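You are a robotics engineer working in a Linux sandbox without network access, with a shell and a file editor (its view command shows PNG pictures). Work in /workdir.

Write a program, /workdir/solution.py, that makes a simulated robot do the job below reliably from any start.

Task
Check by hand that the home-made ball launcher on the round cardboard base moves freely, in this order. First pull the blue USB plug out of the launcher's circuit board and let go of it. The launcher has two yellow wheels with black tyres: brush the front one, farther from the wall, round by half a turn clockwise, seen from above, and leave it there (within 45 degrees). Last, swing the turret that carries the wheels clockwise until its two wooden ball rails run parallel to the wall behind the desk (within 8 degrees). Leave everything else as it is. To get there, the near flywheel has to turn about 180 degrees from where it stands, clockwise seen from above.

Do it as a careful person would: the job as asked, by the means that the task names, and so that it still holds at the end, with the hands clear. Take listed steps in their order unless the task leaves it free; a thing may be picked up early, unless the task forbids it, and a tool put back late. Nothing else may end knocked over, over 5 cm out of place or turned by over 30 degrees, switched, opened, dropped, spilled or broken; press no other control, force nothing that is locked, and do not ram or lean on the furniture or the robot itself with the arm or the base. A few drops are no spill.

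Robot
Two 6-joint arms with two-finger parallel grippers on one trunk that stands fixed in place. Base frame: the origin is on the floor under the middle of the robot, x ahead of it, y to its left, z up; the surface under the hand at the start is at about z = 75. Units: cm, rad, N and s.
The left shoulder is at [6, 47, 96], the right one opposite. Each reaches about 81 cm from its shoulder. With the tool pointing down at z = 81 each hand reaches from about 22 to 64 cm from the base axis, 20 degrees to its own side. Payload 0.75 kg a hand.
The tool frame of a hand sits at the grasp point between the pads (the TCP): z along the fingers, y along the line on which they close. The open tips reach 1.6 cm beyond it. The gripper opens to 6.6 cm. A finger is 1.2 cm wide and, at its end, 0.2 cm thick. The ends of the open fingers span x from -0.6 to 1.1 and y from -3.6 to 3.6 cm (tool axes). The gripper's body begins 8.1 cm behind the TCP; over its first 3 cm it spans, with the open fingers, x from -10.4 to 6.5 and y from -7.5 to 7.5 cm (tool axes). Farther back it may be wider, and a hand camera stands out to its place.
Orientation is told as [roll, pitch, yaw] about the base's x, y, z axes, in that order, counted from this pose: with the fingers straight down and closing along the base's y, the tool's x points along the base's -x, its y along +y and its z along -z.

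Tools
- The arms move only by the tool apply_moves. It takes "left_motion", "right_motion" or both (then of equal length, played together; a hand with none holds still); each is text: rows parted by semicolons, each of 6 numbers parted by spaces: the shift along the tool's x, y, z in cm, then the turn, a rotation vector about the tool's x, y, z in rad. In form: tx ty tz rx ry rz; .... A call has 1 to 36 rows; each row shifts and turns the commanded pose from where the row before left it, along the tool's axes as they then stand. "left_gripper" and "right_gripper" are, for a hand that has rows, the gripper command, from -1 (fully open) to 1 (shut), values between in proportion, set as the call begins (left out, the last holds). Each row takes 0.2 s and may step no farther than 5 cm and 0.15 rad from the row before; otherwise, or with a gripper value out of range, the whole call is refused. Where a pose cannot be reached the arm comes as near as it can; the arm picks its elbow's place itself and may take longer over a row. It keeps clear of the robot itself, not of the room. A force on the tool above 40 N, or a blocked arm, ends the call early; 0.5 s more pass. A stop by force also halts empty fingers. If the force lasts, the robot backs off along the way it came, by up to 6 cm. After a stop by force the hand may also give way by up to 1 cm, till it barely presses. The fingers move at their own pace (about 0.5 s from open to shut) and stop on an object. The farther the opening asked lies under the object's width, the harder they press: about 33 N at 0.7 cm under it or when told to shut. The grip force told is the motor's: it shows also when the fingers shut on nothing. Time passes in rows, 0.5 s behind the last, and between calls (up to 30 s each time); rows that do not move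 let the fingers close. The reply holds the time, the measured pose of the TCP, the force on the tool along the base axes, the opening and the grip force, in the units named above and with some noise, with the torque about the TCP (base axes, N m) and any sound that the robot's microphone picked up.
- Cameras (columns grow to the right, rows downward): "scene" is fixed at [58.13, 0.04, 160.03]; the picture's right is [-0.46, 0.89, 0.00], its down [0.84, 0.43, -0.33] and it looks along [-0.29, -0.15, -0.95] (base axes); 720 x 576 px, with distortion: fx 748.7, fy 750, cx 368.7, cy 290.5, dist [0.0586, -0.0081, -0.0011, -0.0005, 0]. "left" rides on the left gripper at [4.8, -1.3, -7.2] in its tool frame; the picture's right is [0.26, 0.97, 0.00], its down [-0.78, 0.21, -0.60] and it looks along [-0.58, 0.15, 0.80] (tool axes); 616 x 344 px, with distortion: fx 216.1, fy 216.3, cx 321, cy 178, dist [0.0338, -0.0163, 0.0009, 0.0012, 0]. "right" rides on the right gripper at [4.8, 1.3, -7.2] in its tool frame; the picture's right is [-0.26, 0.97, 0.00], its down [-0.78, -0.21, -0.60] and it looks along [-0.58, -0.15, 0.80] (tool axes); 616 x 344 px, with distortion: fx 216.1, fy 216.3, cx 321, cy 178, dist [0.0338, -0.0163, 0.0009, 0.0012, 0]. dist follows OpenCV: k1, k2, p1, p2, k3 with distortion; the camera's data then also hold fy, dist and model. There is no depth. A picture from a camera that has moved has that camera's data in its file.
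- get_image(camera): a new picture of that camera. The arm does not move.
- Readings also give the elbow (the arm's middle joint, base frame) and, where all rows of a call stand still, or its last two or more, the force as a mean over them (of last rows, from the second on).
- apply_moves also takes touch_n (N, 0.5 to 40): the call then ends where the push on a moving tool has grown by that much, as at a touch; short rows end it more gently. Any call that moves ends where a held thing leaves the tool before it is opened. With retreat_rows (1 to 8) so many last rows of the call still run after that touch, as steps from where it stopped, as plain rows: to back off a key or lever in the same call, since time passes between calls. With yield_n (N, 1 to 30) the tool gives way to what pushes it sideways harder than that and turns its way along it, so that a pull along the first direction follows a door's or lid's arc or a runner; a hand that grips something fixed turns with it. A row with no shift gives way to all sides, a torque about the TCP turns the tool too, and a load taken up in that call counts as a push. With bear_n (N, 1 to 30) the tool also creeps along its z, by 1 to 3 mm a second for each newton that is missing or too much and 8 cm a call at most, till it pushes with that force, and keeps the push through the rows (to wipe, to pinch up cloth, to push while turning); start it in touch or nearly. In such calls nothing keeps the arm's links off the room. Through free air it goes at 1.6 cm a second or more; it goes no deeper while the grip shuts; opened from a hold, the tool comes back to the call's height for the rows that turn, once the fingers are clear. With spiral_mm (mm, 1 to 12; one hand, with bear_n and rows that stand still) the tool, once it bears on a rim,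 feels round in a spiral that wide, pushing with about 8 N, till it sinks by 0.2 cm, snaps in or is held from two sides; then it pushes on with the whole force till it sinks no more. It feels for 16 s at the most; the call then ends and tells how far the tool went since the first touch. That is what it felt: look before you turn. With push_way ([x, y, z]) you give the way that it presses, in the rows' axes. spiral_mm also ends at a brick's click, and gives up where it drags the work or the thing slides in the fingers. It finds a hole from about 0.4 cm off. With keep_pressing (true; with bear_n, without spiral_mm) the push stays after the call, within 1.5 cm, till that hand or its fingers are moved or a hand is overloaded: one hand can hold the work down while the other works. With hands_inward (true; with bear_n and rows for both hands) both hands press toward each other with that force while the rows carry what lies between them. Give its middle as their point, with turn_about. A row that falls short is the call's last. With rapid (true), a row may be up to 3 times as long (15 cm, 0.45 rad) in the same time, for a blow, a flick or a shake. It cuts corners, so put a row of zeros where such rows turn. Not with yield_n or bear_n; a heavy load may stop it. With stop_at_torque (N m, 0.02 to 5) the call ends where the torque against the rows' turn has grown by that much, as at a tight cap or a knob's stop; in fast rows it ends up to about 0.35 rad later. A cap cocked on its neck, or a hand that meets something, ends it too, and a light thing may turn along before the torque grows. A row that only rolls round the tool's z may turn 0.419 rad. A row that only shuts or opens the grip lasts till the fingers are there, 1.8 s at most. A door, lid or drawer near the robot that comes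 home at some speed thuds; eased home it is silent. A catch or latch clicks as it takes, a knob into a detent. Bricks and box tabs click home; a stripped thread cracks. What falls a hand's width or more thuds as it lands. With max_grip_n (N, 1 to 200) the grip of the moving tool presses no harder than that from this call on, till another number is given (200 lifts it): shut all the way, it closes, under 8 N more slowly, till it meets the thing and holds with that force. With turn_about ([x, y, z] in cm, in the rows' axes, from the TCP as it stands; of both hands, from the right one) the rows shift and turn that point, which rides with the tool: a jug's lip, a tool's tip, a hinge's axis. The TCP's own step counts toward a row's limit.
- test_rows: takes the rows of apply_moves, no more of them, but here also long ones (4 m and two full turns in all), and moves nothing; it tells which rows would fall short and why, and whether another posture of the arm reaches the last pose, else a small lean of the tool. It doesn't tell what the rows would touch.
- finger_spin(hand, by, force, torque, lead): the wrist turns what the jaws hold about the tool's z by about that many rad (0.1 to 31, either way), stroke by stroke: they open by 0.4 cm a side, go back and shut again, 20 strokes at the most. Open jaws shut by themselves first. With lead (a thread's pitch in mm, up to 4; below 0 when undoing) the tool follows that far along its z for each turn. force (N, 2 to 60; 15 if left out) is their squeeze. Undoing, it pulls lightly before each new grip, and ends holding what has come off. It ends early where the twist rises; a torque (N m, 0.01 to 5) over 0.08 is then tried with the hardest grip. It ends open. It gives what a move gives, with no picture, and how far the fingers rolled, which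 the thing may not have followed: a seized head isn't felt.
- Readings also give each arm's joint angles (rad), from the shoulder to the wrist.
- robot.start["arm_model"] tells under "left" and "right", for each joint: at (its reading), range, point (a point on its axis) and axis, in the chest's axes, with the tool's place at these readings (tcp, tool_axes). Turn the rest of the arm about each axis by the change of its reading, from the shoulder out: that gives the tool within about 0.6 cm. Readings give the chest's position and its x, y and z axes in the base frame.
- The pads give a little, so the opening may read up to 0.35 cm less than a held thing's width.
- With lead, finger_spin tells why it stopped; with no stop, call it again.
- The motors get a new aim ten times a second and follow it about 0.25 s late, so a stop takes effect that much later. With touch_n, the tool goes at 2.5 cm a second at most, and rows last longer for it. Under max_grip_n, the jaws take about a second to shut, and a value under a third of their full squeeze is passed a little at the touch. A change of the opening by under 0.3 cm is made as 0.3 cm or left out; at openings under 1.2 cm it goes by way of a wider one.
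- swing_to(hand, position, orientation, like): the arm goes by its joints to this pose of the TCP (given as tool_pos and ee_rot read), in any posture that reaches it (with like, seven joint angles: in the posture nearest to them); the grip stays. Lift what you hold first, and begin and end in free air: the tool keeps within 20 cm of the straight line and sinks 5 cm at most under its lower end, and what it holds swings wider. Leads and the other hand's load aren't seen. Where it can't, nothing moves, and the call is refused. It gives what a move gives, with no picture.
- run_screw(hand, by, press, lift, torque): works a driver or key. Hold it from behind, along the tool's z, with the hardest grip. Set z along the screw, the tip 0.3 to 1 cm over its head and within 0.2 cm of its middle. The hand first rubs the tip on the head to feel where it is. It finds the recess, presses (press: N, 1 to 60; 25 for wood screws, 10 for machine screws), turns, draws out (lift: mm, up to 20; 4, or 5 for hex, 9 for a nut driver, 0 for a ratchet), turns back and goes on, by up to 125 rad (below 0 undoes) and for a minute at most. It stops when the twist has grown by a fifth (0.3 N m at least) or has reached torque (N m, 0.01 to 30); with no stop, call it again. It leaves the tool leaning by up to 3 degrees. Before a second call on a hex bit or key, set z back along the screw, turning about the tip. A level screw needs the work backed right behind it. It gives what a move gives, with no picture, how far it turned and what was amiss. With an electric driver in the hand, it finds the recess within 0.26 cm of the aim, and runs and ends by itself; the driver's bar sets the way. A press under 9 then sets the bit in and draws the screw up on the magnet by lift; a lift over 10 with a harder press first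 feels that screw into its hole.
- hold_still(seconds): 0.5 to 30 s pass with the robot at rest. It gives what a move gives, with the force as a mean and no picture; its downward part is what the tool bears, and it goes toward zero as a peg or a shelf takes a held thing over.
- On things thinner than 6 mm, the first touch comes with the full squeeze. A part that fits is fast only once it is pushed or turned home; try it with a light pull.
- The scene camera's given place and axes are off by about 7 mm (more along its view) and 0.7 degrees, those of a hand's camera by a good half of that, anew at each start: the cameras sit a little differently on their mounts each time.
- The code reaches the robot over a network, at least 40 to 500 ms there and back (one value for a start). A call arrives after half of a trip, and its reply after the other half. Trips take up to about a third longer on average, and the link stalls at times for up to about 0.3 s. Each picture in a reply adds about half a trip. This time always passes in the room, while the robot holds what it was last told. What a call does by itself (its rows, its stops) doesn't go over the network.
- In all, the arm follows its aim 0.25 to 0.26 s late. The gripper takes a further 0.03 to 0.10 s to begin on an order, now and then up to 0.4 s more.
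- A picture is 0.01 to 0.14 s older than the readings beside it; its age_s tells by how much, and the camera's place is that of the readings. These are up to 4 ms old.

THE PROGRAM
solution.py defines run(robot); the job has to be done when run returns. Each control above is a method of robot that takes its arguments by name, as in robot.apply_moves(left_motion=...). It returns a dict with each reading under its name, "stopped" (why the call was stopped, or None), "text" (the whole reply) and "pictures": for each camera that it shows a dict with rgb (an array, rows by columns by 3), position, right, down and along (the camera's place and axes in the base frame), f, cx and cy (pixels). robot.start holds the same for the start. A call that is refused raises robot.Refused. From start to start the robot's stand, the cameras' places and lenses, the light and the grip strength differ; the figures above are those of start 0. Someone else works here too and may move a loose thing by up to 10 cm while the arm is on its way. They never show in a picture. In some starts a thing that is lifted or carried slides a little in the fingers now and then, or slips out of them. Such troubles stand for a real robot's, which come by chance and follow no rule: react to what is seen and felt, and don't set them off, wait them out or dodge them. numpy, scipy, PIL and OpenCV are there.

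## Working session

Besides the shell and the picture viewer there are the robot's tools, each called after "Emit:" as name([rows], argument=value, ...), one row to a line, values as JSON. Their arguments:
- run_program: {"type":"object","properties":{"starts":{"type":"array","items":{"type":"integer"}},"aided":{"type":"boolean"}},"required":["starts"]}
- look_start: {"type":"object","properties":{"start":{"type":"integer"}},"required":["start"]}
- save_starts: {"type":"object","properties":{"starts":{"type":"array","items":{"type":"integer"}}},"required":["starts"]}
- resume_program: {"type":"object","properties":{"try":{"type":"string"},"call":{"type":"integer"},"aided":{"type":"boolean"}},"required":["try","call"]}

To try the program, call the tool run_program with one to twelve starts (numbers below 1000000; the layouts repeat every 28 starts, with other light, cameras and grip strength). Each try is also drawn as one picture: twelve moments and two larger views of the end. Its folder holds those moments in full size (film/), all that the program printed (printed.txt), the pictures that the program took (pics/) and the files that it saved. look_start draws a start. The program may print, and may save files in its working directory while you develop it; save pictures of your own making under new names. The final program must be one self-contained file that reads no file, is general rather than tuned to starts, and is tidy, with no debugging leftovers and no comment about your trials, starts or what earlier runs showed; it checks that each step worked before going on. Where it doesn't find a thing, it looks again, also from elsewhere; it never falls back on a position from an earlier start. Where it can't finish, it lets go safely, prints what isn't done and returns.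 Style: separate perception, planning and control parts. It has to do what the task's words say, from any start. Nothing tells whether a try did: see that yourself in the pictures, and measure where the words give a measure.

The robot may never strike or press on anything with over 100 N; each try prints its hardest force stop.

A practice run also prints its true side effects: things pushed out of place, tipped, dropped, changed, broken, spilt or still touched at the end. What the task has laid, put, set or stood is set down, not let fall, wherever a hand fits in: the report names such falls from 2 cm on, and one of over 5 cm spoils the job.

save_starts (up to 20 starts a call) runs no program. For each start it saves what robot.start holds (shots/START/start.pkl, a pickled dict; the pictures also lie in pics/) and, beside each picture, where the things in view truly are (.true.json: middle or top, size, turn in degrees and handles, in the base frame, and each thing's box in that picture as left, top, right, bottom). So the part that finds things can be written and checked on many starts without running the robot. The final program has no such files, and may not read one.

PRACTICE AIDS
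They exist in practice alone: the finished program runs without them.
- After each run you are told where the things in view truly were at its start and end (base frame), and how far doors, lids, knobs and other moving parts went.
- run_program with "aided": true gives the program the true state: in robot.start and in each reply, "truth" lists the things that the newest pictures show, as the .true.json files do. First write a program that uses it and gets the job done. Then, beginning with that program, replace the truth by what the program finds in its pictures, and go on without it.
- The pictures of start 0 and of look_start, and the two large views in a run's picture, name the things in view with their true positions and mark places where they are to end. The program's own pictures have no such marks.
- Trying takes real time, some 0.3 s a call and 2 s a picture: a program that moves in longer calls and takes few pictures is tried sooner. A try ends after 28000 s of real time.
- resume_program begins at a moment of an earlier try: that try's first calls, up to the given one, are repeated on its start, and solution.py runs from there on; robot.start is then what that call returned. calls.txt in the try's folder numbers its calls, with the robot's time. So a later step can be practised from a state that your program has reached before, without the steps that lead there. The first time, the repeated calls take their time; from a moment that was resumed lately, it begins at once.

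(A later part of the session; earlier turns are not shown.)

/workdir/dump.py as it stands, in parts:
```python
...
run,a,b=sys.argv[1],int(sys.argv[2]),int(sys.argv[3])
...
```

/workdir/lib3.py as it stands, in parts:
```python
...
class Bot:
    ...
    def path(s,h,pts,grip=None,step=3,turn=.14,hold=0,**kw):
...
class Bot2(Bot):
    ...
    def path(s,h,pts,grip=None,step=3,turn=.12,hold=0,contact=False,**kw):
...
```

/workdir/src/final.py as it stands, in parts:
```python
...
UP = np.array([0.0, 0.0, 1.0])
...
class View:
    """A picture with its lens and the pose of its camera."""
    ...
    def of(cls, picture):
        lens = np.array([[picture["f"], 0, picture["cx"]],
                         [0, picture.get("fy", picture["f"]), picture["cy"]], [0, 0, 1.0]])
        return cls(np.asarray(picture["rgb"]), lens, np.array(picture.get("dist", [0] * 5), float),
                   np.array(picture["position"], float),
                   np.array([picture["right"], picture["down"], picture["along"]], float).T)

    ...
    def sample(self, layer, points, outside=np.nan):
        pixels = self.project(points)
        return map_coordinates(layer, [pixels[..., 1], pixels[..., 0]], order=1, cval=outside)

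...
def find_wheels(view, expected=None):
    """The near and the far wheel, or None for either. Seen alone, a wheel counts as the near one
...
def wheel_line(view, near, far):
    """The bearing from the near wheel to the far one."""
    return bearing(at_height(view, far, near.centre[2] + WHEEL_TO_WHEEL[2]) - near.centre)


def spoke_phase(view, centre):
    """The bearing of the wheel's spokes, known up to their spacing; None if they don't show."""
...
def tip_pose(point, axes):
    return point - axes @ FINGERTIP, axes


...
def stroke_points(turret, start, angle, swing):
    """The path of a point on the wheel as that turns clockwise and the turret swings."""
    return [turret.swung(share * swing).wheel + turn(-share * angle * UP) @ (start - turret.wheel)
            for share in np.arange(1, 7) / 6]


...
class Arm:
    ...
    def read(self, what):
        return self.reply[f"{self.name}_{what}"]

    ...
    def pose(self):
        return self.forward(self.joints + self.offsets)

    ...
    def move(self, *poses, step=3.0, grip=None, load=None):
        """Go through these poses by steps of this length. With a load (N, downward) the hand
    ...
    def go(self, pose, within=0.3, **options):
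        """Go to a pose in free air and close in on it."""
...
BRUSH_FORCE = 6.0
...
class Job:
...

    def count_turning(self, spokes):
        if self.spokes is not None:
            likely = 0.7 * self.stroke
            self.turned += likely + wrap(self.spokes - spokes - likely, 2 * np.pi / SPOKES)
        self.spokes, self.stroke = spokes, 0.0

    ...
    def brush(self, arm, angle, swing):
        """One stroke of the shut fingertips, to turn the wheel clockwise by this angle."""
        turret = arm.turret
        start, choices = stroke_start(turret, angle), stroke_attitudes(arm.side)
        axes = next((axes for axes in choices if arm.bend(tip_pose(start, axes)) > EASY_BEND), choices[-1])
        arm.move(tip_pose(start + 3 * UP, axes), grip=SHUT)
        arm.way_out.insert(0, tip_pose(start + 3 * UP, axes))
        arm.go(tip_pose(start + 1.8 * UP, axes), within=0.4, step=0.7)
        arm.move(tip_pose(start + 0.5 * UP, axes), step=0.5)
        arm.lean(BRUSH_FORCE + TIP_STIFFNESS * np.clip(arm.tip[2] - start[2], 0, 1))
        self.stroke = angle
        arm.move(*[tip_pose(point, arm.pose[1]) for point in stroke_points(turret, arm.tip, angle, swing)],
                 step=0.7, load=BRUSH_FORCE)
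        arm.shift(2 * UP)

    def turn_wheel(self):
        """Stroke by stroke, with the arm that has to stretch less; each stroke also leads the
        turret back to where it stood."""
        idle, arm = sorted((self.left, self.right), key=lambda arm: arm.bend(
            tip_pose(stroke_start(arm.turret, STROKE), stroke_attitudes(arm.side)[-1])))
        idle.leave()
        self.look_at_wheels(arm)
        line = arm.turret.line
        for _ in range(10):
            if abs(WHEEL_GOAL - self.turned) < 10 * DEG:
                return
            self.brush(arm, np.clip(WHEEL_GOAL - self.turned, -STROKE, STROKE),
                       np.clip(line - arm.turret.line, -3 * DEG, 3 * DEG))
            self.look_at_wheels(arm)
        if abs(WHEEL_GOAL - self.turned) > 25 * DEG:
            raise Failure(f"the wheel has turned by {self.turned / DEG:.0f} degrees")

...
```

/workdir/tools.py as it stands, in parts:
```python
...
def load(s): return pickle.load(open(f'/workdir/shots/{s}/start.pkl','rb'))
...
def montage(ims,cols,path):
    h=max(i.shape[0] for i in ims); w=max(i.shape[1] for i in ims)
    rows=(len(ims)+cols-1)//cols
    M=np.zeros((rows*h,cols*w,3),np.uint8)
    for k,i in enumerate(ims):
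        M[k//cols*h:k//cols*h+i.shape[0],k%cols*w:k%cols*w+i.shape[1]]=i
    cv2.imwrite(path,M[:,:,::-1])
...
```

View /workdir/runs/030_start30/film.png

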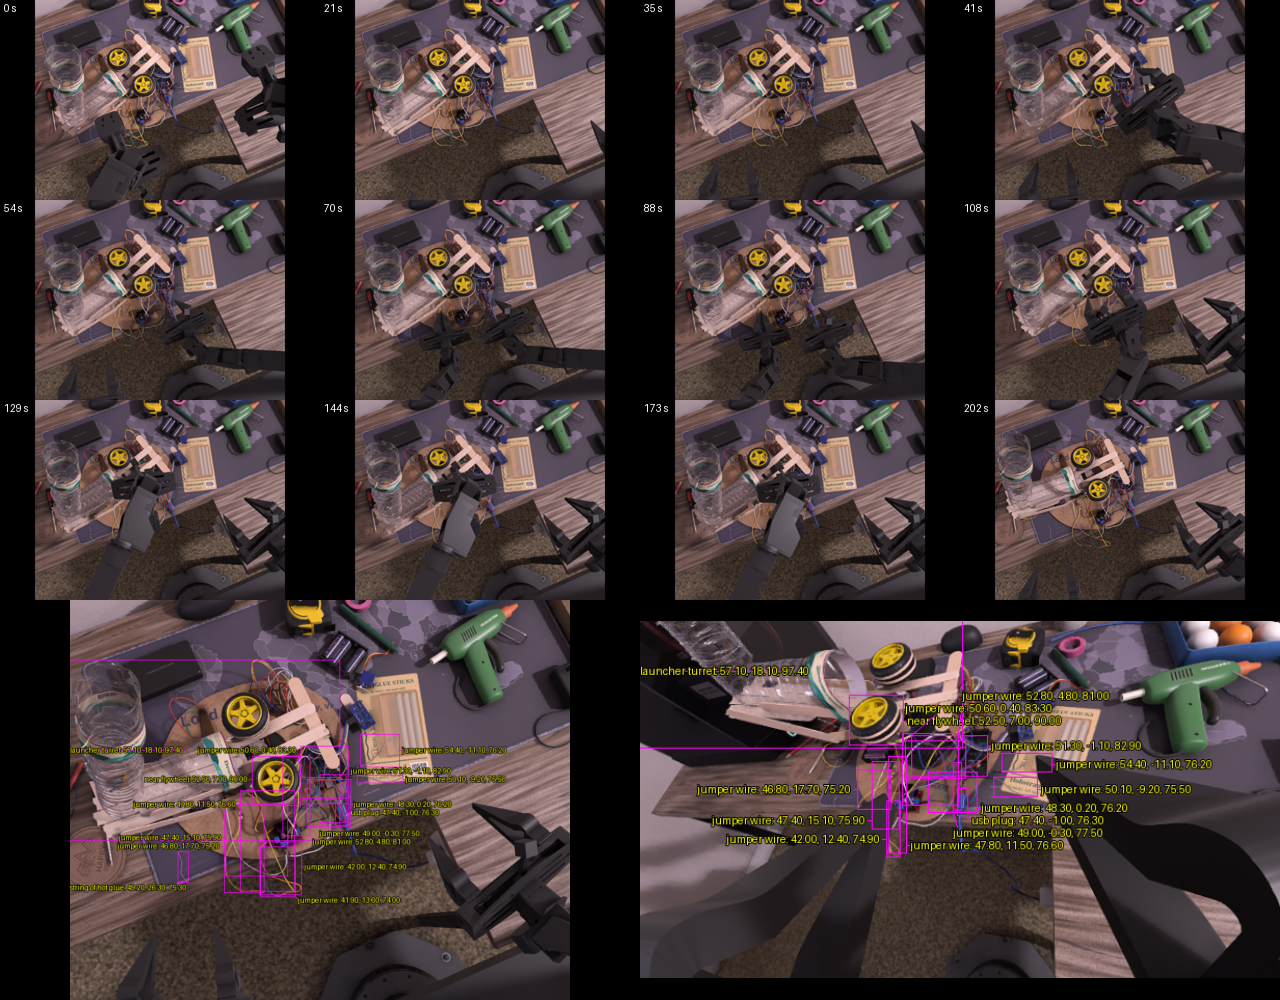

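```bash
cd /workdir && cat src/final.py src/dev.py > solution.py && cat dump.py && cat > t_strokes.py <<'E'
import sys,glob,json,cv2,numpy as np,re
sys.path.insert(0,'src'); import final as F
out={'left':[],'right':[]}
for d in sorted(sum([glob.glob(f'runs/{r}_*') for r in sys.argv[1:]],[])):
    seq=[]
    for f in sorted(glob.glob(d+'/pics/*t.png')):
        k=int(f.split('/')[-1][:3])
        if k<60: continue
        with open(f[:-3]+'json') as h: p=json.load(h)
        p['rgb']=cv2.imread(f)[:,:,::-1].copy(); v=F.View.of(p)
        n,fa=F.find_wheels(v)
        if fa:
            l=F.wheel_line(v,n,fa); ph=F.spoke_phase(v,n.centre)
            if ph is not None: seq.append((k,f.split('_')[-1][:-4],(ph-l)/F.DEG,l/F.DEG))
    st=[(b[1],(a[2]-b[2]+20)%72-20,b[3]-a[3]) for a,b in zip(seq,seq[1:-1]) if b[0]-a[0]>=7 and a[1]==b[1]]
    print(d[5:],st[0][0][0],' '.join('%.0f(%+.0f)'%s[1:] for s in st))
E
python t_strokes.py 025 026 029 030 2>&1
```

```text
import sys
from tools import *
np.set_printoptions(precision=2,suppress=True,linewidth=200)
run,a,b=sys.argv[1],int(sys.argv[2]),int(sys.argv[3])
L=log(run)
for k,r in enumerate(L):
    if not a<=k<=b: continue
    A=r.get('args',{}); T={t['name']:t for t in r.get('truth') or []}
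    t=[T.get(n,{}).get(f) for n,f in(('near flywheel','now'),('launcher turret','now'),('launcher turret','pivot'),('usb plug','centre'))]
    h='left' if 'left_motion' in A else 'right' if 'right_motion' in A else None
    if h: print(k,r['time'],h[0],A[h+'_motion'].count(';')+1,np.array(r[h+'_tool_pos']),'F',np.array(r[h+'_ft_force']),'w',r[h+'_gripper_width'],r['stopped'] or '',t)
    else: print(k,A.get('camera'),t)
025_start4 r 32(+0) 36(-1) 37(+1) 39(-1) 24(+0)
025_start5 l 29(-0) 33(+1) 29(-2) 34(-0) 22(+1) 17(+0) 9(+0)
025_start6 r 29(-1) 39(+0) 43(+2) 41(-1) 21(-1)
025_start7 r 28(-1) 33(-0) 35(-0) 34(-1) 30(-0) 13(+1)
025_start8 l 33(-1) 35(-1) 40(+1) 32(-0) 34(-3)
026_start10 r 39(+0) 47(+1) 40(+0) 38(+1)
026_start11 l 31(+1) 34(-1) 34(-0) 34(-1) 33(+2) 5(-0)
026_start12 r 34(-3) 39(-0) 37(+0) 37(-0) 31(+1)
026_start13 l 16(-2) 24(-5) 42(-2) 31(-1) 28(+3) 33(+2)
026_start14 r 40(-0) 42(+1) 32(-0) 35(-0) 21(-0)
026_start15 l 29(-0) 27(+1) 29(+0) 34(-2) 37(+0) 13(-0)
026_start16 r 33(-1) 38(+0) 37(+0) 33(+0) 27(-1)
026_start17 l 8(+1) 22(-2) 35(-0) 33(-1) 29(-0) 37(+2) 7(+1)
026_start18 r 37(+1) 33(-0) 31(-0) 31(-0) 35(-0)
026_start19 l 32(+1) 30(-2) 32(+1) 32(-2) 33(+1) 10(-1)
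026_start20 l 32(+0) 25(-1) 30(+0) 30(-1) 28(-1) 29(+0)
026_start9 r 37(-0) 35(+0) 34(-1) 39(-1) 31(+1)
029_start101 l -0(+0) 33(+0) 26(+0) 27(-2) 27(+0) 29(+1) 27(-0)
029_start1010 l 23(-2) 37(+2) 33(-2) 28(-2) 32(+3) 23(-0)
029_start1111 l 30(-1) 29(-2) 44(+2) 33(-1) 34(+0)
029_start1212 l 23(+1) 32(-2) 36(+1) 37(+0) 31(-1) 12(-0)
029_start202 r 30(-0) 31(-0) 35(-0) 37(-0) 33(+0)
029_start303 l 32(+0) 31(-0) 34(+0) 32(+1) 26(-1) 14(+1)
029_start404 r 39(-1) 35(-0) 37(-1) 43(+0) 14(+0)
029_start505 r 42(-0) 46(+0) 38(-1) 38(+0)
029_start606 r 35(-1) 37(+1) 38(+0) 34(-0) 25(+0)
029_start707 r 34(-0) 36(-0) 39(+0) 34(-2) 26(+0)
029_start808 l 3(-2) 32(-1) 27(-0) 34(-0) 28(-1) 39(+2) 6(-1)
029_start909 l 6(-0) 29(-2) 28(-0) 33(+2) 20(-4) 29(+3) 21(-2)
030_start136036 r 34(+0) 41(+1) 31(-1) 33(-0) 27(-1)
030_start28 r 34(+0) 36(+0) 36(+1) 36(+0) 33(-0)
030_start29 r 34(-0) 38(-0) 28(+0) 37(+1) 34(-1)
030_start30 l -17(-4) 35(+1) 29(+2) 26(-1) 21(-0)
030_start31 r 36(+2) 32(-1) 36(-1) 34(+0) 29(-1)
030_start32 r 32(-1) 37(-0) 38(+0) 37(-0) 27(+0)
030_start33 l 22(+0) 29(+1) 33(-1) 33(-1) 33(-2) 18(+3)
030_start370037 l 30(+1) 30(-1) 29(-2) 33(+1) 31(+1) 22(-1)
030_start4034 l 29(-1) 32(+0) 33(-0) 38(-0) 39(+2)
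030_start52035 l 32(+1) 27(-2) 35(+0) 29(+1) 37(+0) 12(+0)
030_start641038 r 35(-0) 37(-1) 32(-0) 40(+1) 25(-0)
030_start999039 l 34(-3) 31(+1) 31(+1) 34(-1) 37(+1)
```

Emit:
run_program(starts=[30], aided=true)

```text
start 30: the program ran to its end; ended at 216 s after 127 calls; force stops 0; side effects: none; picture: runs/031_start30/film.png
truly, at the start (base frame, cm): usb plug middle [50.3, -0.9, 76.7], turned -90.0 degrees; near flywheel middle [53.1, 5.1, 90.0], turned to -0.0 degrees (shut 0.0, open 360.0); launcher turret middle [54.3, 17.1, 97.4], turned to 20.0 degrees (shut 0.0, open 30.0); jumper wire middle [42.3, 12.7, 74.6]; jumper wire middle [42.0, 13.6, 74.1]; jumper wire middle [47.9, 11.5, 76.6]; jumper wire middle [47.5, 15.1, 75.9]; jumper wire middle [46.8, 17.7, 75.2]; jumper wire middle [51.5, -0.6, 83.3]; jumper wire middle [52.9, 4.8, 81.0]; jumper wire middle [52.0, -1.9, 83.2]; jumper wire middle [48.6, 3.1, 75.8]; jumper wire middle [49.2, 0.0, 77.6]; string of hot glue middle [49.2, 26.3, 75.3], turned -90.0 degrees; far flywheel middle [63.0, 8.7, 90.2], turned to -0.0 degrees (shut 0.0, open 360.0); jumper wire middle [48.4, 0.1, 76.3]
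truly, at the end (base frame, cm): usb plug middle [47.1, -0.9, 76.2], turned -93.0 degrees; near flywheel middle [52.3, 7.1, 90.0], turned to -171.0 degrees (shut 0.0, open 360.0); launcher turret middle [57.1, 18.2, 97.4], turned to 3.0 degrees (shut 0.0, open 30.0); jumper wire middle [50.4, 0.5, 83.3]; jumper wire middle [51.1, -1.0, 82.8]; jumper wire middle [46.7, 17.8, 75.2]; jumper wire middle [47.4, 15.2, 75.9]; jumper wire middle [42.0, 12.7, 74.8]; string of hot glue middle [49.2, 26.3, 75.3], turned -90.0 degrees; jumper wire middle [41.8, 13.8, 74.0]; jumper wire middle [48.8, -0.2, 77.5]; jumper wire middle [49.8, -9.1, 75.5]; jumper wire middle [47.7, 11.7, 76.6]; jumper wire middle [48.1, 0.3, 76.2]; jumper wire middle [52.6, 4.8, 81.0]; jumper wire middle [54.1, -11.1, 76.2]
truly, parts that move: near flywheel turns from 0 (shut) to 360 (open) degrees: -0 at the start, -171.1 to -0 on the way, -171 at the end; launcher turret turns from 0 (shut) to 30 (open) degrees: 20 at the start, 3 to 21.7 on the way, 3 at the end; far flywheel turns from 0 (shut) to 360 (open) degrees: -0 at the start, -0 to 0.1 on the way, 0 at the end
Done: the plug is out, the wheel has turned by 171 degrees and the rails lie 1 degrees off the wall's line.
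```

```bash
cd /workdir && cat > solution.py <<'E'
def run(robot):
    s=robot.start
    print(s['time'],s['left_tool_pos'],s['left_ee_rot'],s['left_ft_force'],s['left_joint angles'])
    for c in('left','scene'): r=robot.get_image(camera=c)
    print([(t['name'],t.get('now')) for t in r['truth'] if 'now' in t])
E
```

```text
(no output)
```

Emit:
resume_program(try="030_start30", call=68, aided=true)

```text
start 30: the program ran to its end; ended at 114 s after 2 calls; force stops 0; side effects: none; picture: runs/032_start30/film.png
truly, at the start (base frame, cm): usb plug middle [50.3, -0.9, 76.7], turned -90.0 degrees; near flywheel middle [53.1, 5.1, 90.0], turned to -0.0 degrees (shut 0.0, open 360.0); launcher turret middle [54.3, 17.1, 97.4], turned to 20.0 degrees (shut 0.0, open 30.0); jumper wire middle [42.3, 12.7, 74.6]; jumper wire middle [42.0, 13.6, 74.1]; jumper wire middle [47.9, 11.5, 76.6]; jumper wire middle [47.5, 15.1, 75.9]; jumper wire middle [46.8, 17.7, 75.2]; jumper wire middle [51.5, -0.6, 83.3]; jumper wire middle [52.9, 4.8, 81.0]; jumper wire middle [52.0, -1.9, 83.2]; jumper wire middle [48.6, 3.1, 75.8]; jumper wire middle [49.2, 0.0, 77.6]; string of hot glue middle [49.2, 26.3, 75.3], turned -90.0 degrees; far flywheel middle [63.0, 8.7, 90.2], turned to -0.0 degrees (shut 0.0, open 360.0); jumper wire middle [48.4, 0.1, 76.3]
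truly, at the end (base frame, cm): usb plug middle [47.4, -0.9, 76.3], turned -92.0 degrees; near flywheel middle [53.1, 5.1, 90.0], turned to 0.0 degrees (shut 0.0, open 360.0); launcher turret middle [54.4, 17.1, 97.4], turned to 19.9 degrees (shut 0.0, open 30.0); far flywheel middle [63.0, 8.7, 90.2], turned to 0.0 degrees (shut 0.0, open 360.0); jumper wire middle [51.5, -0.6, 83.3]; jumper wire middle [52.0, -1.9, 83.2]; jumper wire middle [52.9, 4.8, 81.0]; jumper wire middle [49.2, -0.2, 77.5]; sensor lead middle [58.2, -3.6, 78.0]; ball launcher middle [60.0, 8.9, 79.9], turned -92.0 degrees; sensor lead middle [58.4, -3.6, 78.0]; sensor lead middle [58.0, -3.6, 77.9]; sensor lead middle [58.7, -3.6, 78.0]; jumper wire middle [48.6, 3.2, 75.8]; jumper wire middle [48.5, 0.2, 76.2]; jumper wire middle [47.9, 11.5, 76.6]
truly, parts that move: near flywheel turns from 0 (shut) to 360 (open) degrees: -0 at the start, -0 to -0 on the way, 0 at the end; launcher turret turns from 0 (shut) to 30 (open) degrees: 20 at the start, 19.9 to 20 on the way, 19.9 at the end; far flywheel turns from 0 (shut) to 360 (open) degrees: -0 at the start, -0 to -0 on the way, 0 at the end
113.5 [54.64, 3.26, 93.49] [0.0, 0.612, 2.88] [9.5, -10.9, 3.9] [0.827, 0.792, 0.0, 0.876, -0.382, 0.97, -2.44]
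[('near flywheel', 0.0), ('launcher turret', 19.9), ('far flywheel', 0.0)]
```

Emit:
resume_program(try="030_start30", call=69, aided=true)

```text
start 30: the program ran to its end; ended at 116 s after 2 calls; force stops 0; side effects: wheel is still touched; picture: runs/033_start30/film.png
truly, at the start (base frame, cm): usb plug middle [50.3, -0.9, 76.7], turned -90.0 degrees; near flywheel middle [53.1, 5.1, 90.0], turned to -0.0 degrees (shut 0.0, open 360.0); launcher turret middle [54.3, 17.1, 97.4], turned to 20.0 degrees (shut 0.0, open 30.0); jumper wire middle [42.3, 12.7, 74.6]; jumper wire middle [42.0, 13.6, 74.1]; jumper wire middle [47.9, 11.5, 76.6]; jumper wire middle [47.5, 15.1, 75.9]; jumper wire middle [46.8, 17.7, 75.2]; jumper wire middle [51.5, -0.6, 83.3]; jumper wire middle [52.9, 4.8, 81.0]; jumper wire middle [52.0, -1.9, 83.2]; jumper wire middle [48.6, 3.1, 75.8]; jumper wire middle [49.2, 0.0, 77.6]; string of hot glue middle [49.2, 26.3, 75.3], turned -90.0 degrees; far flywheel middle [63.0, 8.7, 90.2], turned to -0.0 degrees (shut 0.0, open 360.0); jumper wire middle [48.4, 0.1, 76.3]
truly, at the end (base frame, cm): usb plug middle [47.4, -0.9, 76.3], turned -92.0 degrees; near flywheel middle [53.2, 5.1, 90.0], turned to -0.4 degrees (shut 0.0, open 360.0); launcher turret middle [54.3, 17.1, 97.4], turned to 20.2 degrees (shut 0.0, open 30.0); far flywheel middle [63.0, 8.7, 90.2], turned to -0.0 degrees (shut 0.0, open 360.0); jumper wire middle [51.5, -0.6, 83.3]; jumper wire middle [52.0, -1.9, 83.2]; jumper wire middle [52.9, 4.8, 81.0]; jumper wire middle [49.2, -0.2, 77.5]; ball launcher middle [60.0, 8.9, 79.9], turned -92.0 degrees; sensor lead middle [58.2, -3.6, 78.0]; sensor lead middle [58.0, -3.6, 77.9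]; sensor lead middle [58.4, -3.6, 78.0]; sensor lead middle [58.7, -3.6, 78.0]; jumper wire middle [48.6, 3.2, 75.8]; jumper wire middle [48.5, 0.2, 76.2]; jumper wire middle [47.9, 11.5, 76.6]
truly, parts that move: near flywheel turns from 0 (shut) to 360 (open) degrees: -0 at the start, -0.4 to -0 on the way, -0.4 at the end; launcher turret turns from 0 (shut) to 30 (open) degrees: 20 at the start, 19.9 to 20.2 on the way, 20.2 at the end; far flywheel turns from 0 (shut) to 360 (open) degrees: -0 at the start, -0 to -0 on the way, -0 at the end
115.4 [54.49, 3.31, 92.83] [-0.005, 0.612, 2.87] [14.5, -17.0, 17.0] [0.827, 0.789, 0.0, 0.906, -0.387, 0.948, -2.438]
[('near flywheel', -0.4), ('launcher turret', 20.2), ('far flywheel', -0.0)]
```

Emit:
resume_program(try="030_start30", call=70, aided=true)

```text
start 30: the program ran to its end; ended at 118 s after 2 calls; force stops 0; side effects: wheel is still touched; picture: runs/034_start30/film.png
truly, at the start (base frame, cm): usb plug middle [50.3, -0.9, 76.7], turned -90.0 degrees; near flywheel middle [53.1, 5.1, 90.0], turned to -0.0 degrees (shut 0.0, open 360.0); launcher turret middle [54.3, 17.1, 97.4], turned to 20.0 degrees (shut 0.0, open 30.0); jumper wire middle [42.3, 12.7, 74.6]; jumper wire middle [42.0, 13.6, 74.1]; jumper wire middle [47.9, 11.5, 76.6]; jumper wire middle [47.5, 15.1, 75.9]; jumper wire middle [46.8, 17.7, 75.2]; jumper wire middle [51.5, -0.6, 83.3]; jumper wire middle [52.9, 4.8, 81.0]; jumper wire middle [52.0, -1.9, 83.2]; jumper wire middle [48.6, 3.1, 75.8]; jumper wire middle [49.2, 0.0, 77.6]; string of hot glue middle [49.2, 26.3, 75.3], turned -90.0 degrees; far flywheel middle [63.0, 8.7, 90.2], turned to -0.0 degrees (shut 0.0, open 360.0); jumper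 wire middle [48.4, 0.1, 76.3]
truly, at the end (base frame, cm): usb plug middle [47.4, -0.9, 76.3], turned -92.0 degrees; near flywheel middle [53.1, 5.2, 90.0], turned to -25.8 degrees (shut 0.0, open 360.0); launcher turret middle [54.5, 17.2, 97.4], turned to 19.3 degrees (shut 0.0, open 30.0); jumper wire middle [51.4, -0.6, 83.3]; jumper wire middle [52.0, -1.9, 83.1]; far flywheel middle [63.0, 8.6, 90.2], turned to -0.0 degrees (shut 0.0, open 360.0); jumper wire middle [52.9, 4.8, 81.0]; jumper wire middle [49.2, -0.2, 77.5]; sensor lead middle [58.2, -3.6, 78.0]; sensor lead middle [58.0, -3.6, 77.9]; sensor lead middle [58.4, -3.6, 78.0]; sensor lead middle [58.7, -3.6, 78.0]; ball launcher middle [60.0, 8.9, 79.9], turned -92.0 degrees; jumper wire middle [48.5, 0.2, 76.2]; jumper wire middle [48.6, 3.2, 75.8]; jumper wire middle [47.9, 11.5, 76.6]
truly, parts that move: near flywheel turns from 0 (shut) to 360 (open) degrees: -0 at the start, -25.8 to -0 on the way, -25.8 at the end; launcher turret turns from 0 (shut) to 30 (open) degrees: 20 at the start, 19.3 to 20.2 on the way, 19.3 at the end; far flywheel turns from 0 (shut) to 360 (open) degrees: -0 at the start, -0 to -0 on the way, -0 at the end
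117.8 [53.52, 2.6, 92.85] [-0.01, 0.614, 2.866] [4.9, -3.7, 8.5] [0.85, 0.784, 0.0, 0.918, -0.407, 0.951, -2.409]
[('near flywheel', -25.7), ('launcher turret', 19.3), ('far flywheel', -0.0)]
```

Emit:
resume_program(try="030_start30", call=71, aided=true)

```text
start 30: the program ran to its end; ended at 120 s after 2 calls; force stops 0; side effects: none; picture: runs/035_start30/film.png
truly, at the start (base frame, cm): usb plug middle [50.3, -0.9, 76.7], turned -90.0 degrees; near flywheel middle [53.1, 5.1, 90.0], turned to -0.0 degrees (shut 0.0, open 360.0); launcher turret middle [54.3, 17.1, 97.4], turned to 20.0 degrees (shut 0.0, open 30.0); jumper wire middle [42.3, 12.7, 74.6]; jumper wire middle [42.0, 13.6, 74.1]; jumper wire middle [47.9, 11.5, 76.6]; jumper wire middle [47.5, 15.1, 75.9]; jumper wire middle [46.8, 17.7, 75.2]; jumper wire middle [51.5, -0.6, 83.3]; jumper wire middle [52.9, 4.8, 81.0]; jumper wire middle [52.0, -1.9, 83.2]; jumper wire middle [48.6, 3.1, 75.8]; jumper wire middle [49.2, 0.0, 77.6]; string of hot glue middle [49.2, 26.3, 75.3], turned -90.0 degrees; far flywheel middle [63.0, 8.7, 90.2], turned to -0.0 degrees (shut 0.0, open 360.0); jumper wire middle [48.4, 0.1, 76.3]
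truly, at the end (base frame, cm): usb plug middle [47.4, -0.9, 76.3], turned -92.0 degrees; near flywheel middle [53.1, 5.3, 90.0], turned to -24.8 degrees (shut 0.0, open 360.0); launcher turret middle [54.6, 17.2, 97.4], turned to 18.5 degrees (shut 0.0, open 30.0); far flywheel middle [63.0, 8.6, 90.2], turned to 0.0 degrees (shut 0.0, open 360.0); jumper wire middle [51.4, -0.5, 83.3]; jumper wire middle [52.0, -1.8, 83.1]; jumper wire middle [52.9, 4.8, 81.0]; jumper wire middle [49.2, -0.2, 77.5]; sensor lead middle [58.2, -3.6, 78.0]; sensor lead middle [58.0, -3.6, 77.9]; sensor lead middle [58.4, -3.6, 78.0]; sensor lead middle [58.7, -3.6, 78.0]; ball launcher middle [60.0, 8.9, 79.9], turned -92.0 degrees; jumper wire middle [48.5, 0.2, 76.2]; jumper wire middle [48.6, 3.2, 75.8]; jumper wire middle [47.9, 11.5, 76.6]
truly, parts that move: near flywheel turns from 0 (shut) to 360 (open) degrees: -0 at the start, -25 to -0 on the way, -24.8 at the end; launcher turret turns from 0 (shut) to 30 (open) degrees: 20 at the start, 18.5 to 20.2 on the way, 18.5 at the end; far flywheel turns from 0 (shut) to 360 (open) degrees: -0 at the start, -0 to -0 on the way, 0 at the end
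119.3 [53.46, 2.79, 93.87] [-0.026, 0.605, 2.861] [-6.9, 8.0, -7.6] [0.852, 0.782, 0.0, 0.881, -0.401, 1.002, -2.428]
[('near flywheel', -24.8), ('launcher turret', 18.5), ('far flywheel', 0.0)]
```

Emit:
resume_program(try="030_start30", call=72, aided=true)

```text
start 30: the program ran to its end; ended at 122 s after 2 calls; force stops 0; side effects: none; picture: runs/036_start30/film.png
truly, at the start (base frame, cm): usb plug middle [50.3, -0.9, 76.7], turned -90.0 degrees; near flywheel middle [53.1, 5.1, 90.0], turned to -0.0 degrees (shut 0.0, open 360.0); launcher turret middle [54.3, 17.1, 97.4], turned to 20.0 degrees (shut 0.0, open 30.0); jumper wire middle [42.3, 12.7, 74.6]; jumper wire middle [42.0, 13.6, 74.1]; jumper wire middle [47.9, 11.5, 76.6]; jumper wire middle [47.5, 15.1, 75.9]; jumper wire middle [46.8, 17.7, 75.2]; jumper wire middle [51.5, -0.6, 83.3]; jumper wire middle [52.9, 4.8, 81.0]; jumper wire middle [52.0, -1.9, 83.2]; jumper wire middle [48.6, 3.1, 75.8]; jumper wire middle [49.2, 0.0, 77.6]; string of hot glue middle [49.2, 26.3, 75.3], turned -90.0 degrees; far flywheel middle [63.0, 8.7, 90.2], turned to -0.0 degrees (shut 0.0, open 360.0); jumper wire middle [48.4, 0.1, 76.3]
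truly, at the end (base frame, cm): usb plug middle [47.4, -0.9, 76.3], turned -92.0 degrees; near flywheel middle [53.0, 5.5, 90.0], turned to 16.6 degrees (shut 0.0, open 360.0); launcher turret middle [55.0, 17.4, 97.4], turned to 16.3 degrees (shut 0.0, open 30.0); jumper wire middle [51.3, -0.4, 83.3]; jumper wire middle [52.9, 4.8, 81.0]; jumper wire middle [51.9, -1.7, 83.1]; far flywheel middle [63.0, 8.5, 90.2], turned to 1.1 degrees (shut 0.0, open 360.0); jumper wire middle [49.2, -0.2, 77.5]; jumper wire middle [47.9, 11.5, 76.6]; jumper wire middle [48.6, 3.2, 75.8]; jumper wire middle [48.5, 0.2, 76.2]; jumper wire middle [47.5, 15.1, 75.9]; ball launcher middle [60.0, 8.9, 79.9], turned -92.0 degrees; jumper wire middle [42.1, 12.4, 74.9]; sensor lead middle [58.0, -3.6, 77.9]; sensor lead middle [58.2, -3.6, 78.0]
truly, parts that move: near flywheel turns from 0 (shut) to 360 (open) degrees: -0 at the start, -25 to 16.6 on the way, 16.6 at the end; launcher turret turns from 0 (shut) to 30 (open) degrees: 20 at the start, 16.3 to 20.2 on the way, 16.3 at the end; far flywheel turns from 0 (shut) to 360 (open) degrees: -0 at the start, -0 to 1.1 on the way, 1.1 at the end
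121.7 [47.64, 6.11, 95.54] [-0.063, 1.038, -3.136] [8.9, -13.8, -4.6] [1.045, 0.578, 0.0, 1.412, -1.192, 0.991, -1.426]
[('near flywheel', 16.6), ('launcher turret', 16.3), ('far flywheel', 1.1)]
```

```bash
cd /workdir && python - <<'E'
import sys,glob,json,cv2,numpy as np
sys.path.insert(0,'src'); import final as F
from tools import montage
def V(f):
    with open(f[:-3]+'json') as h: p=json.load(h)
    p['rgb']=cv2.imread(f)[:,:,::-1].copy(); return F.View.of(p)
ims=[]
for r in('034','035'):
    f=sorted(glob.glob(f'runs/{r}_start30/pics/*left.png'))[-1]
    ims.append(cv2.resize(cv2.imread(f)[70:270,200:440,::-1],(360,300),interpolation=cv2.INTER_CUBIC))
for f in [f for f in sorted(glob.glob('runs/030_start28/pics/*right.png')) if int(f.split('/')[-1][:3])>65][1:7]:
    v=V(f); n,fa=F.find_wheels(v)
    g=np.linspace(3.8,-3.8,300); X,Y=np.meshgrid(g,g,indexing='ij')
    P=n.centre+np.stack([X,Y,0*X],-1)
    ims.append(np.clip(255*(np.stack([v.sample(v.rgb[...,c].astype(float),P,0) for c in range(3)],-1)/255)**0.7,0,255).astype(np.uint8))
montage(ims,4,'v/a.png')
E
```

```text
Traceback (most recent call last):
  File "<stdin>", line 14, in <module>
AttributeError: 'NoneType' object has no attribute 'centre'
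```

View /workdir/v/a.png

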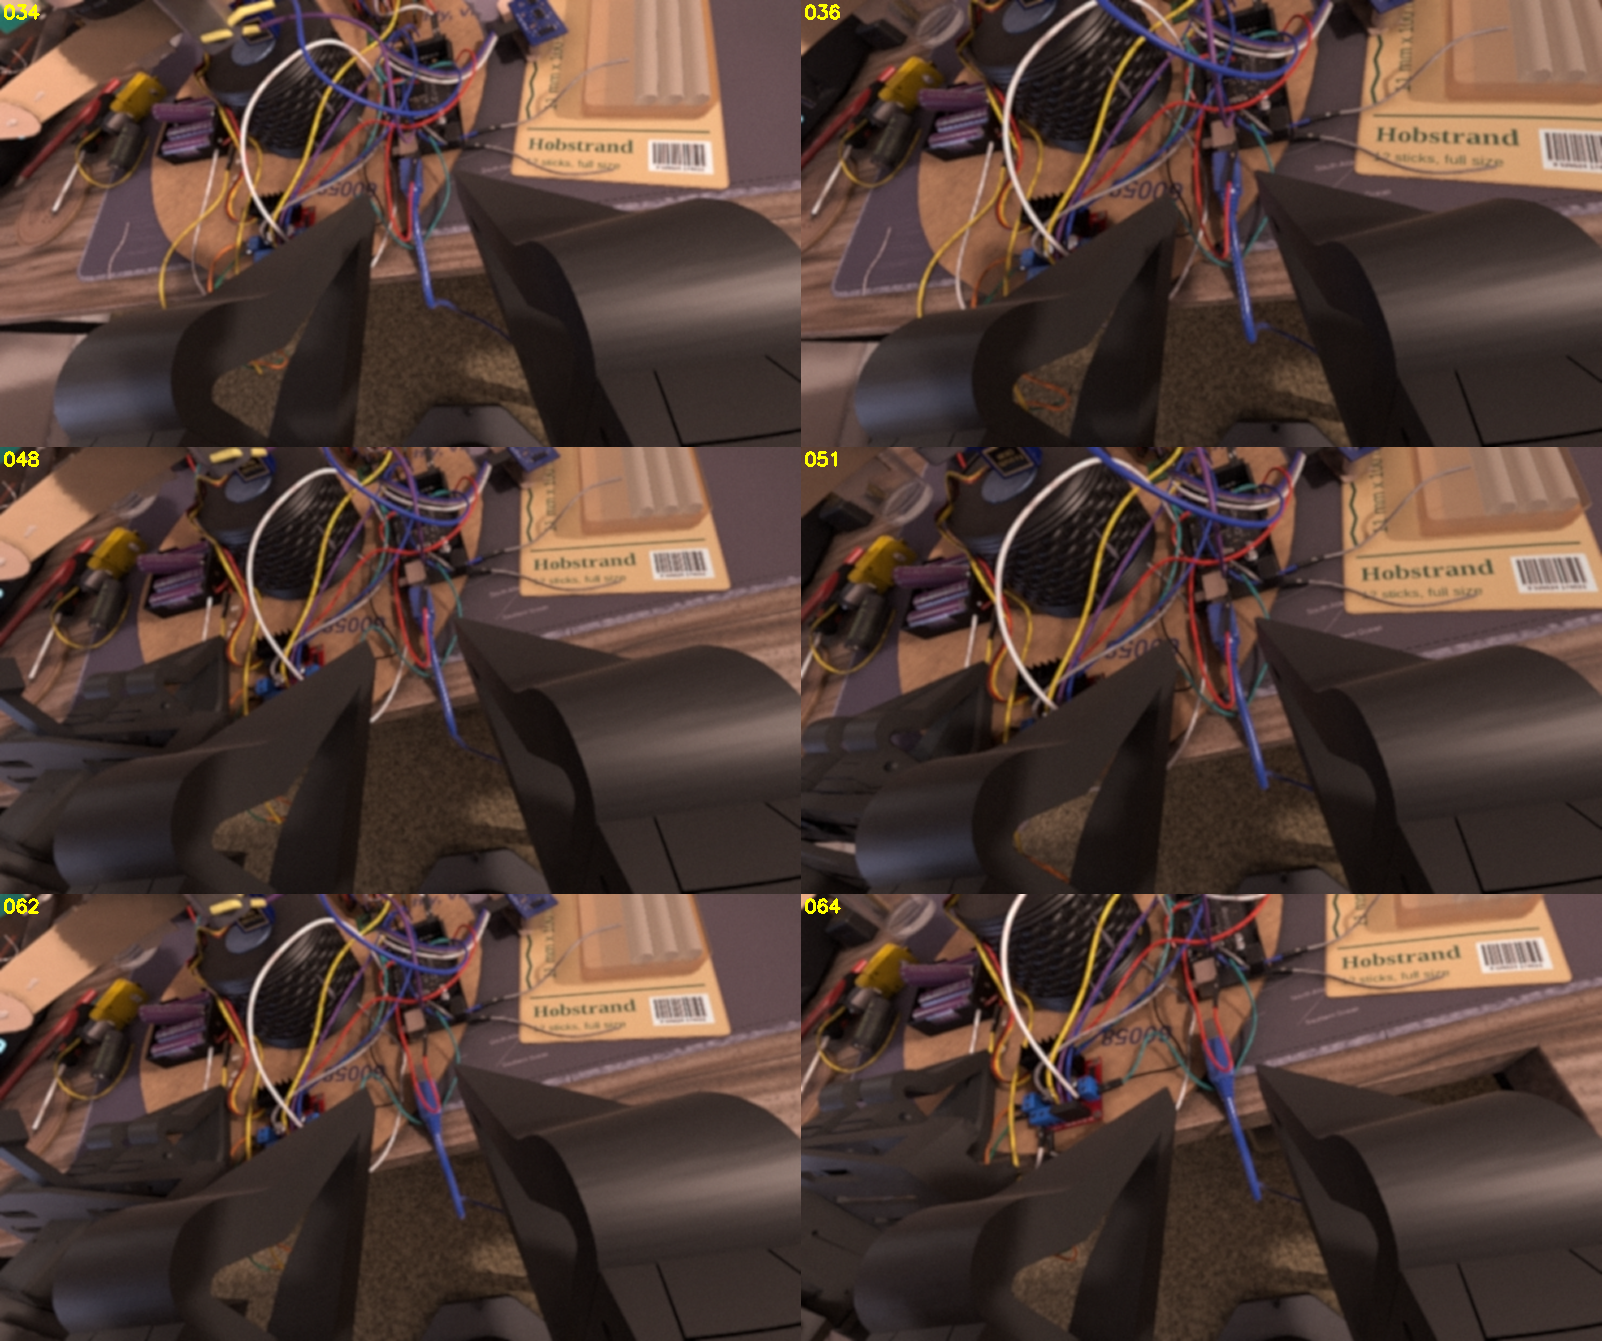

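```bash
cd /workdir && python - <<'E'
import sys,glob,json,cv2,numpy as np
sys.path.insert(0,'src'); import final as F
from tools import montage
def V(f):
    with open(f[:-3]+'json') as h: p=json.load(h)
    p['rgb']=cv2.imread(f)[:,:,::-1].copy(); return F.View.of(p)
ims=[]
for r in('034','035'):
    f=sorted(glob.glob(f'runs/{r}_start30/pics/*left.png'))[-1]
    ims.append(cv2.resize(cv2.imread(f)[70:270,200:440,::-1],(360,300),interpolation=cv2.INTER_CUBIC))
for f in [f for f in sorted(glob.glob('runs/030_start28/pics/*right.png')) if int(f.split('/')[-1][:3])>65]:
    v=V(f); n,fa=F.find_wheels(v)
    if not n: continue
    g=np.linspace(3.8,-3.8,300); X,Y=np.meshgrid(g,g,indexing='ij')
    P=n.centre+np.stack([X,Y,0*X],-1)
    ims.append(np.clip(255*(np.stack([v.sample(v.rgb[...,c].astype(float),P,0) for c in range(3)],-1)/255)**0.7,0,255).astype(np.uint8))
montage(ims[:2]+ims[3:9],4,'v/c.png')
E
```

```text
(no output)
```

View /workdir/v/c.png

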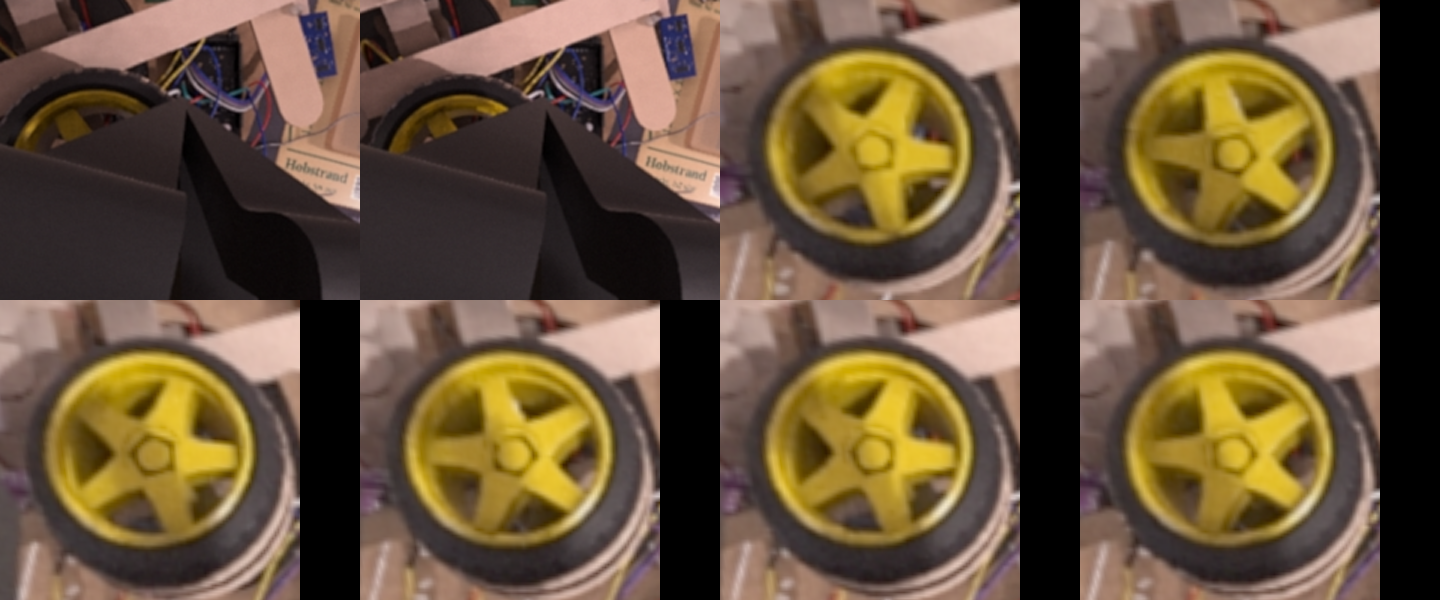

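```bash
cd /workdir && python - <<'E'
s=open('src/final.py').read()
old=s[s.index("        self.stroke = angle\n        arm.move(*[tip_pose(point"):s.index("    def turn_wheel(self):")]
s=s.replace(old,'''        self.stroke, points = angle, stroke_points(turret, arm.tip, angle, swing)
        arm.move(*[tip_pose(point, arm.pose[1]) for point in points], step=0.7, load=BRUSH_FORCE)
        arm.go(tip_pose(points[-1] + 4 * UP, axes), within=0.7, step=0.9)

''')
s=s.replace('''        """One stroke of the shut fingertips, to turn the wheel clockwise by this angle."""''','''        """One stroke of the shut fingertips, to turn the wheel clockwise by this angle. They end
        high enough to open without dragging the wheel back."""''')
s=s.replace('''    def count_turning(self, spokes):
        if self.spokes is not None:
            likely = 0.7 * self.stroke
''','''    def count_turning(self, spokes):
        """The spokes are all alike, so the turn is taken to lie between none and the whole stroke."""
        if self.spokes is not None:
            likely = 0.55 * self.stroke
''')
open('src/final.py','w').write(s)
E
diff src/final_v4.py src/final.py; cat src/final.py src/dev.py > solution.py
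```

```text
752a753
>         """The spokes are all alike, so the turn is taken to lie between none and the whole stroke."""
754c755
<             likely = 0.7 * self.stroke
---
>             likely = 0.55 * self.stroke
847c848,849
<         """One stroke of the shut fingertips, to turn the wheel clockwise by this angle."""
---
>         """One stroke of the shut fingertips, to turn the wheel clockwise by this angle. They end
>         high enough to open without dragging the wheel back."""
856,859c858,860
<         self.stroke = angle
<         arm.move(*[tip_pose(point, arm.pose[1]) for point in stroke_points(turret, arm.tip, angle, swing)],
<                  step=0.7, load=BRUSH_FORCE)
<         arm.shift(2 * UP)
---
>         self.stroke, points = angle, stroke_points(turret, arm.tip, angle, swing)
>         arm.move(*[tip_pose(point, arm.pose[1]) for point in points], step=0.7, load=BRUSH_FORCE)
>         arm.go(tip_pose(points[-1] + 4 * UP, axes), within=0.7, step=0.9)
```

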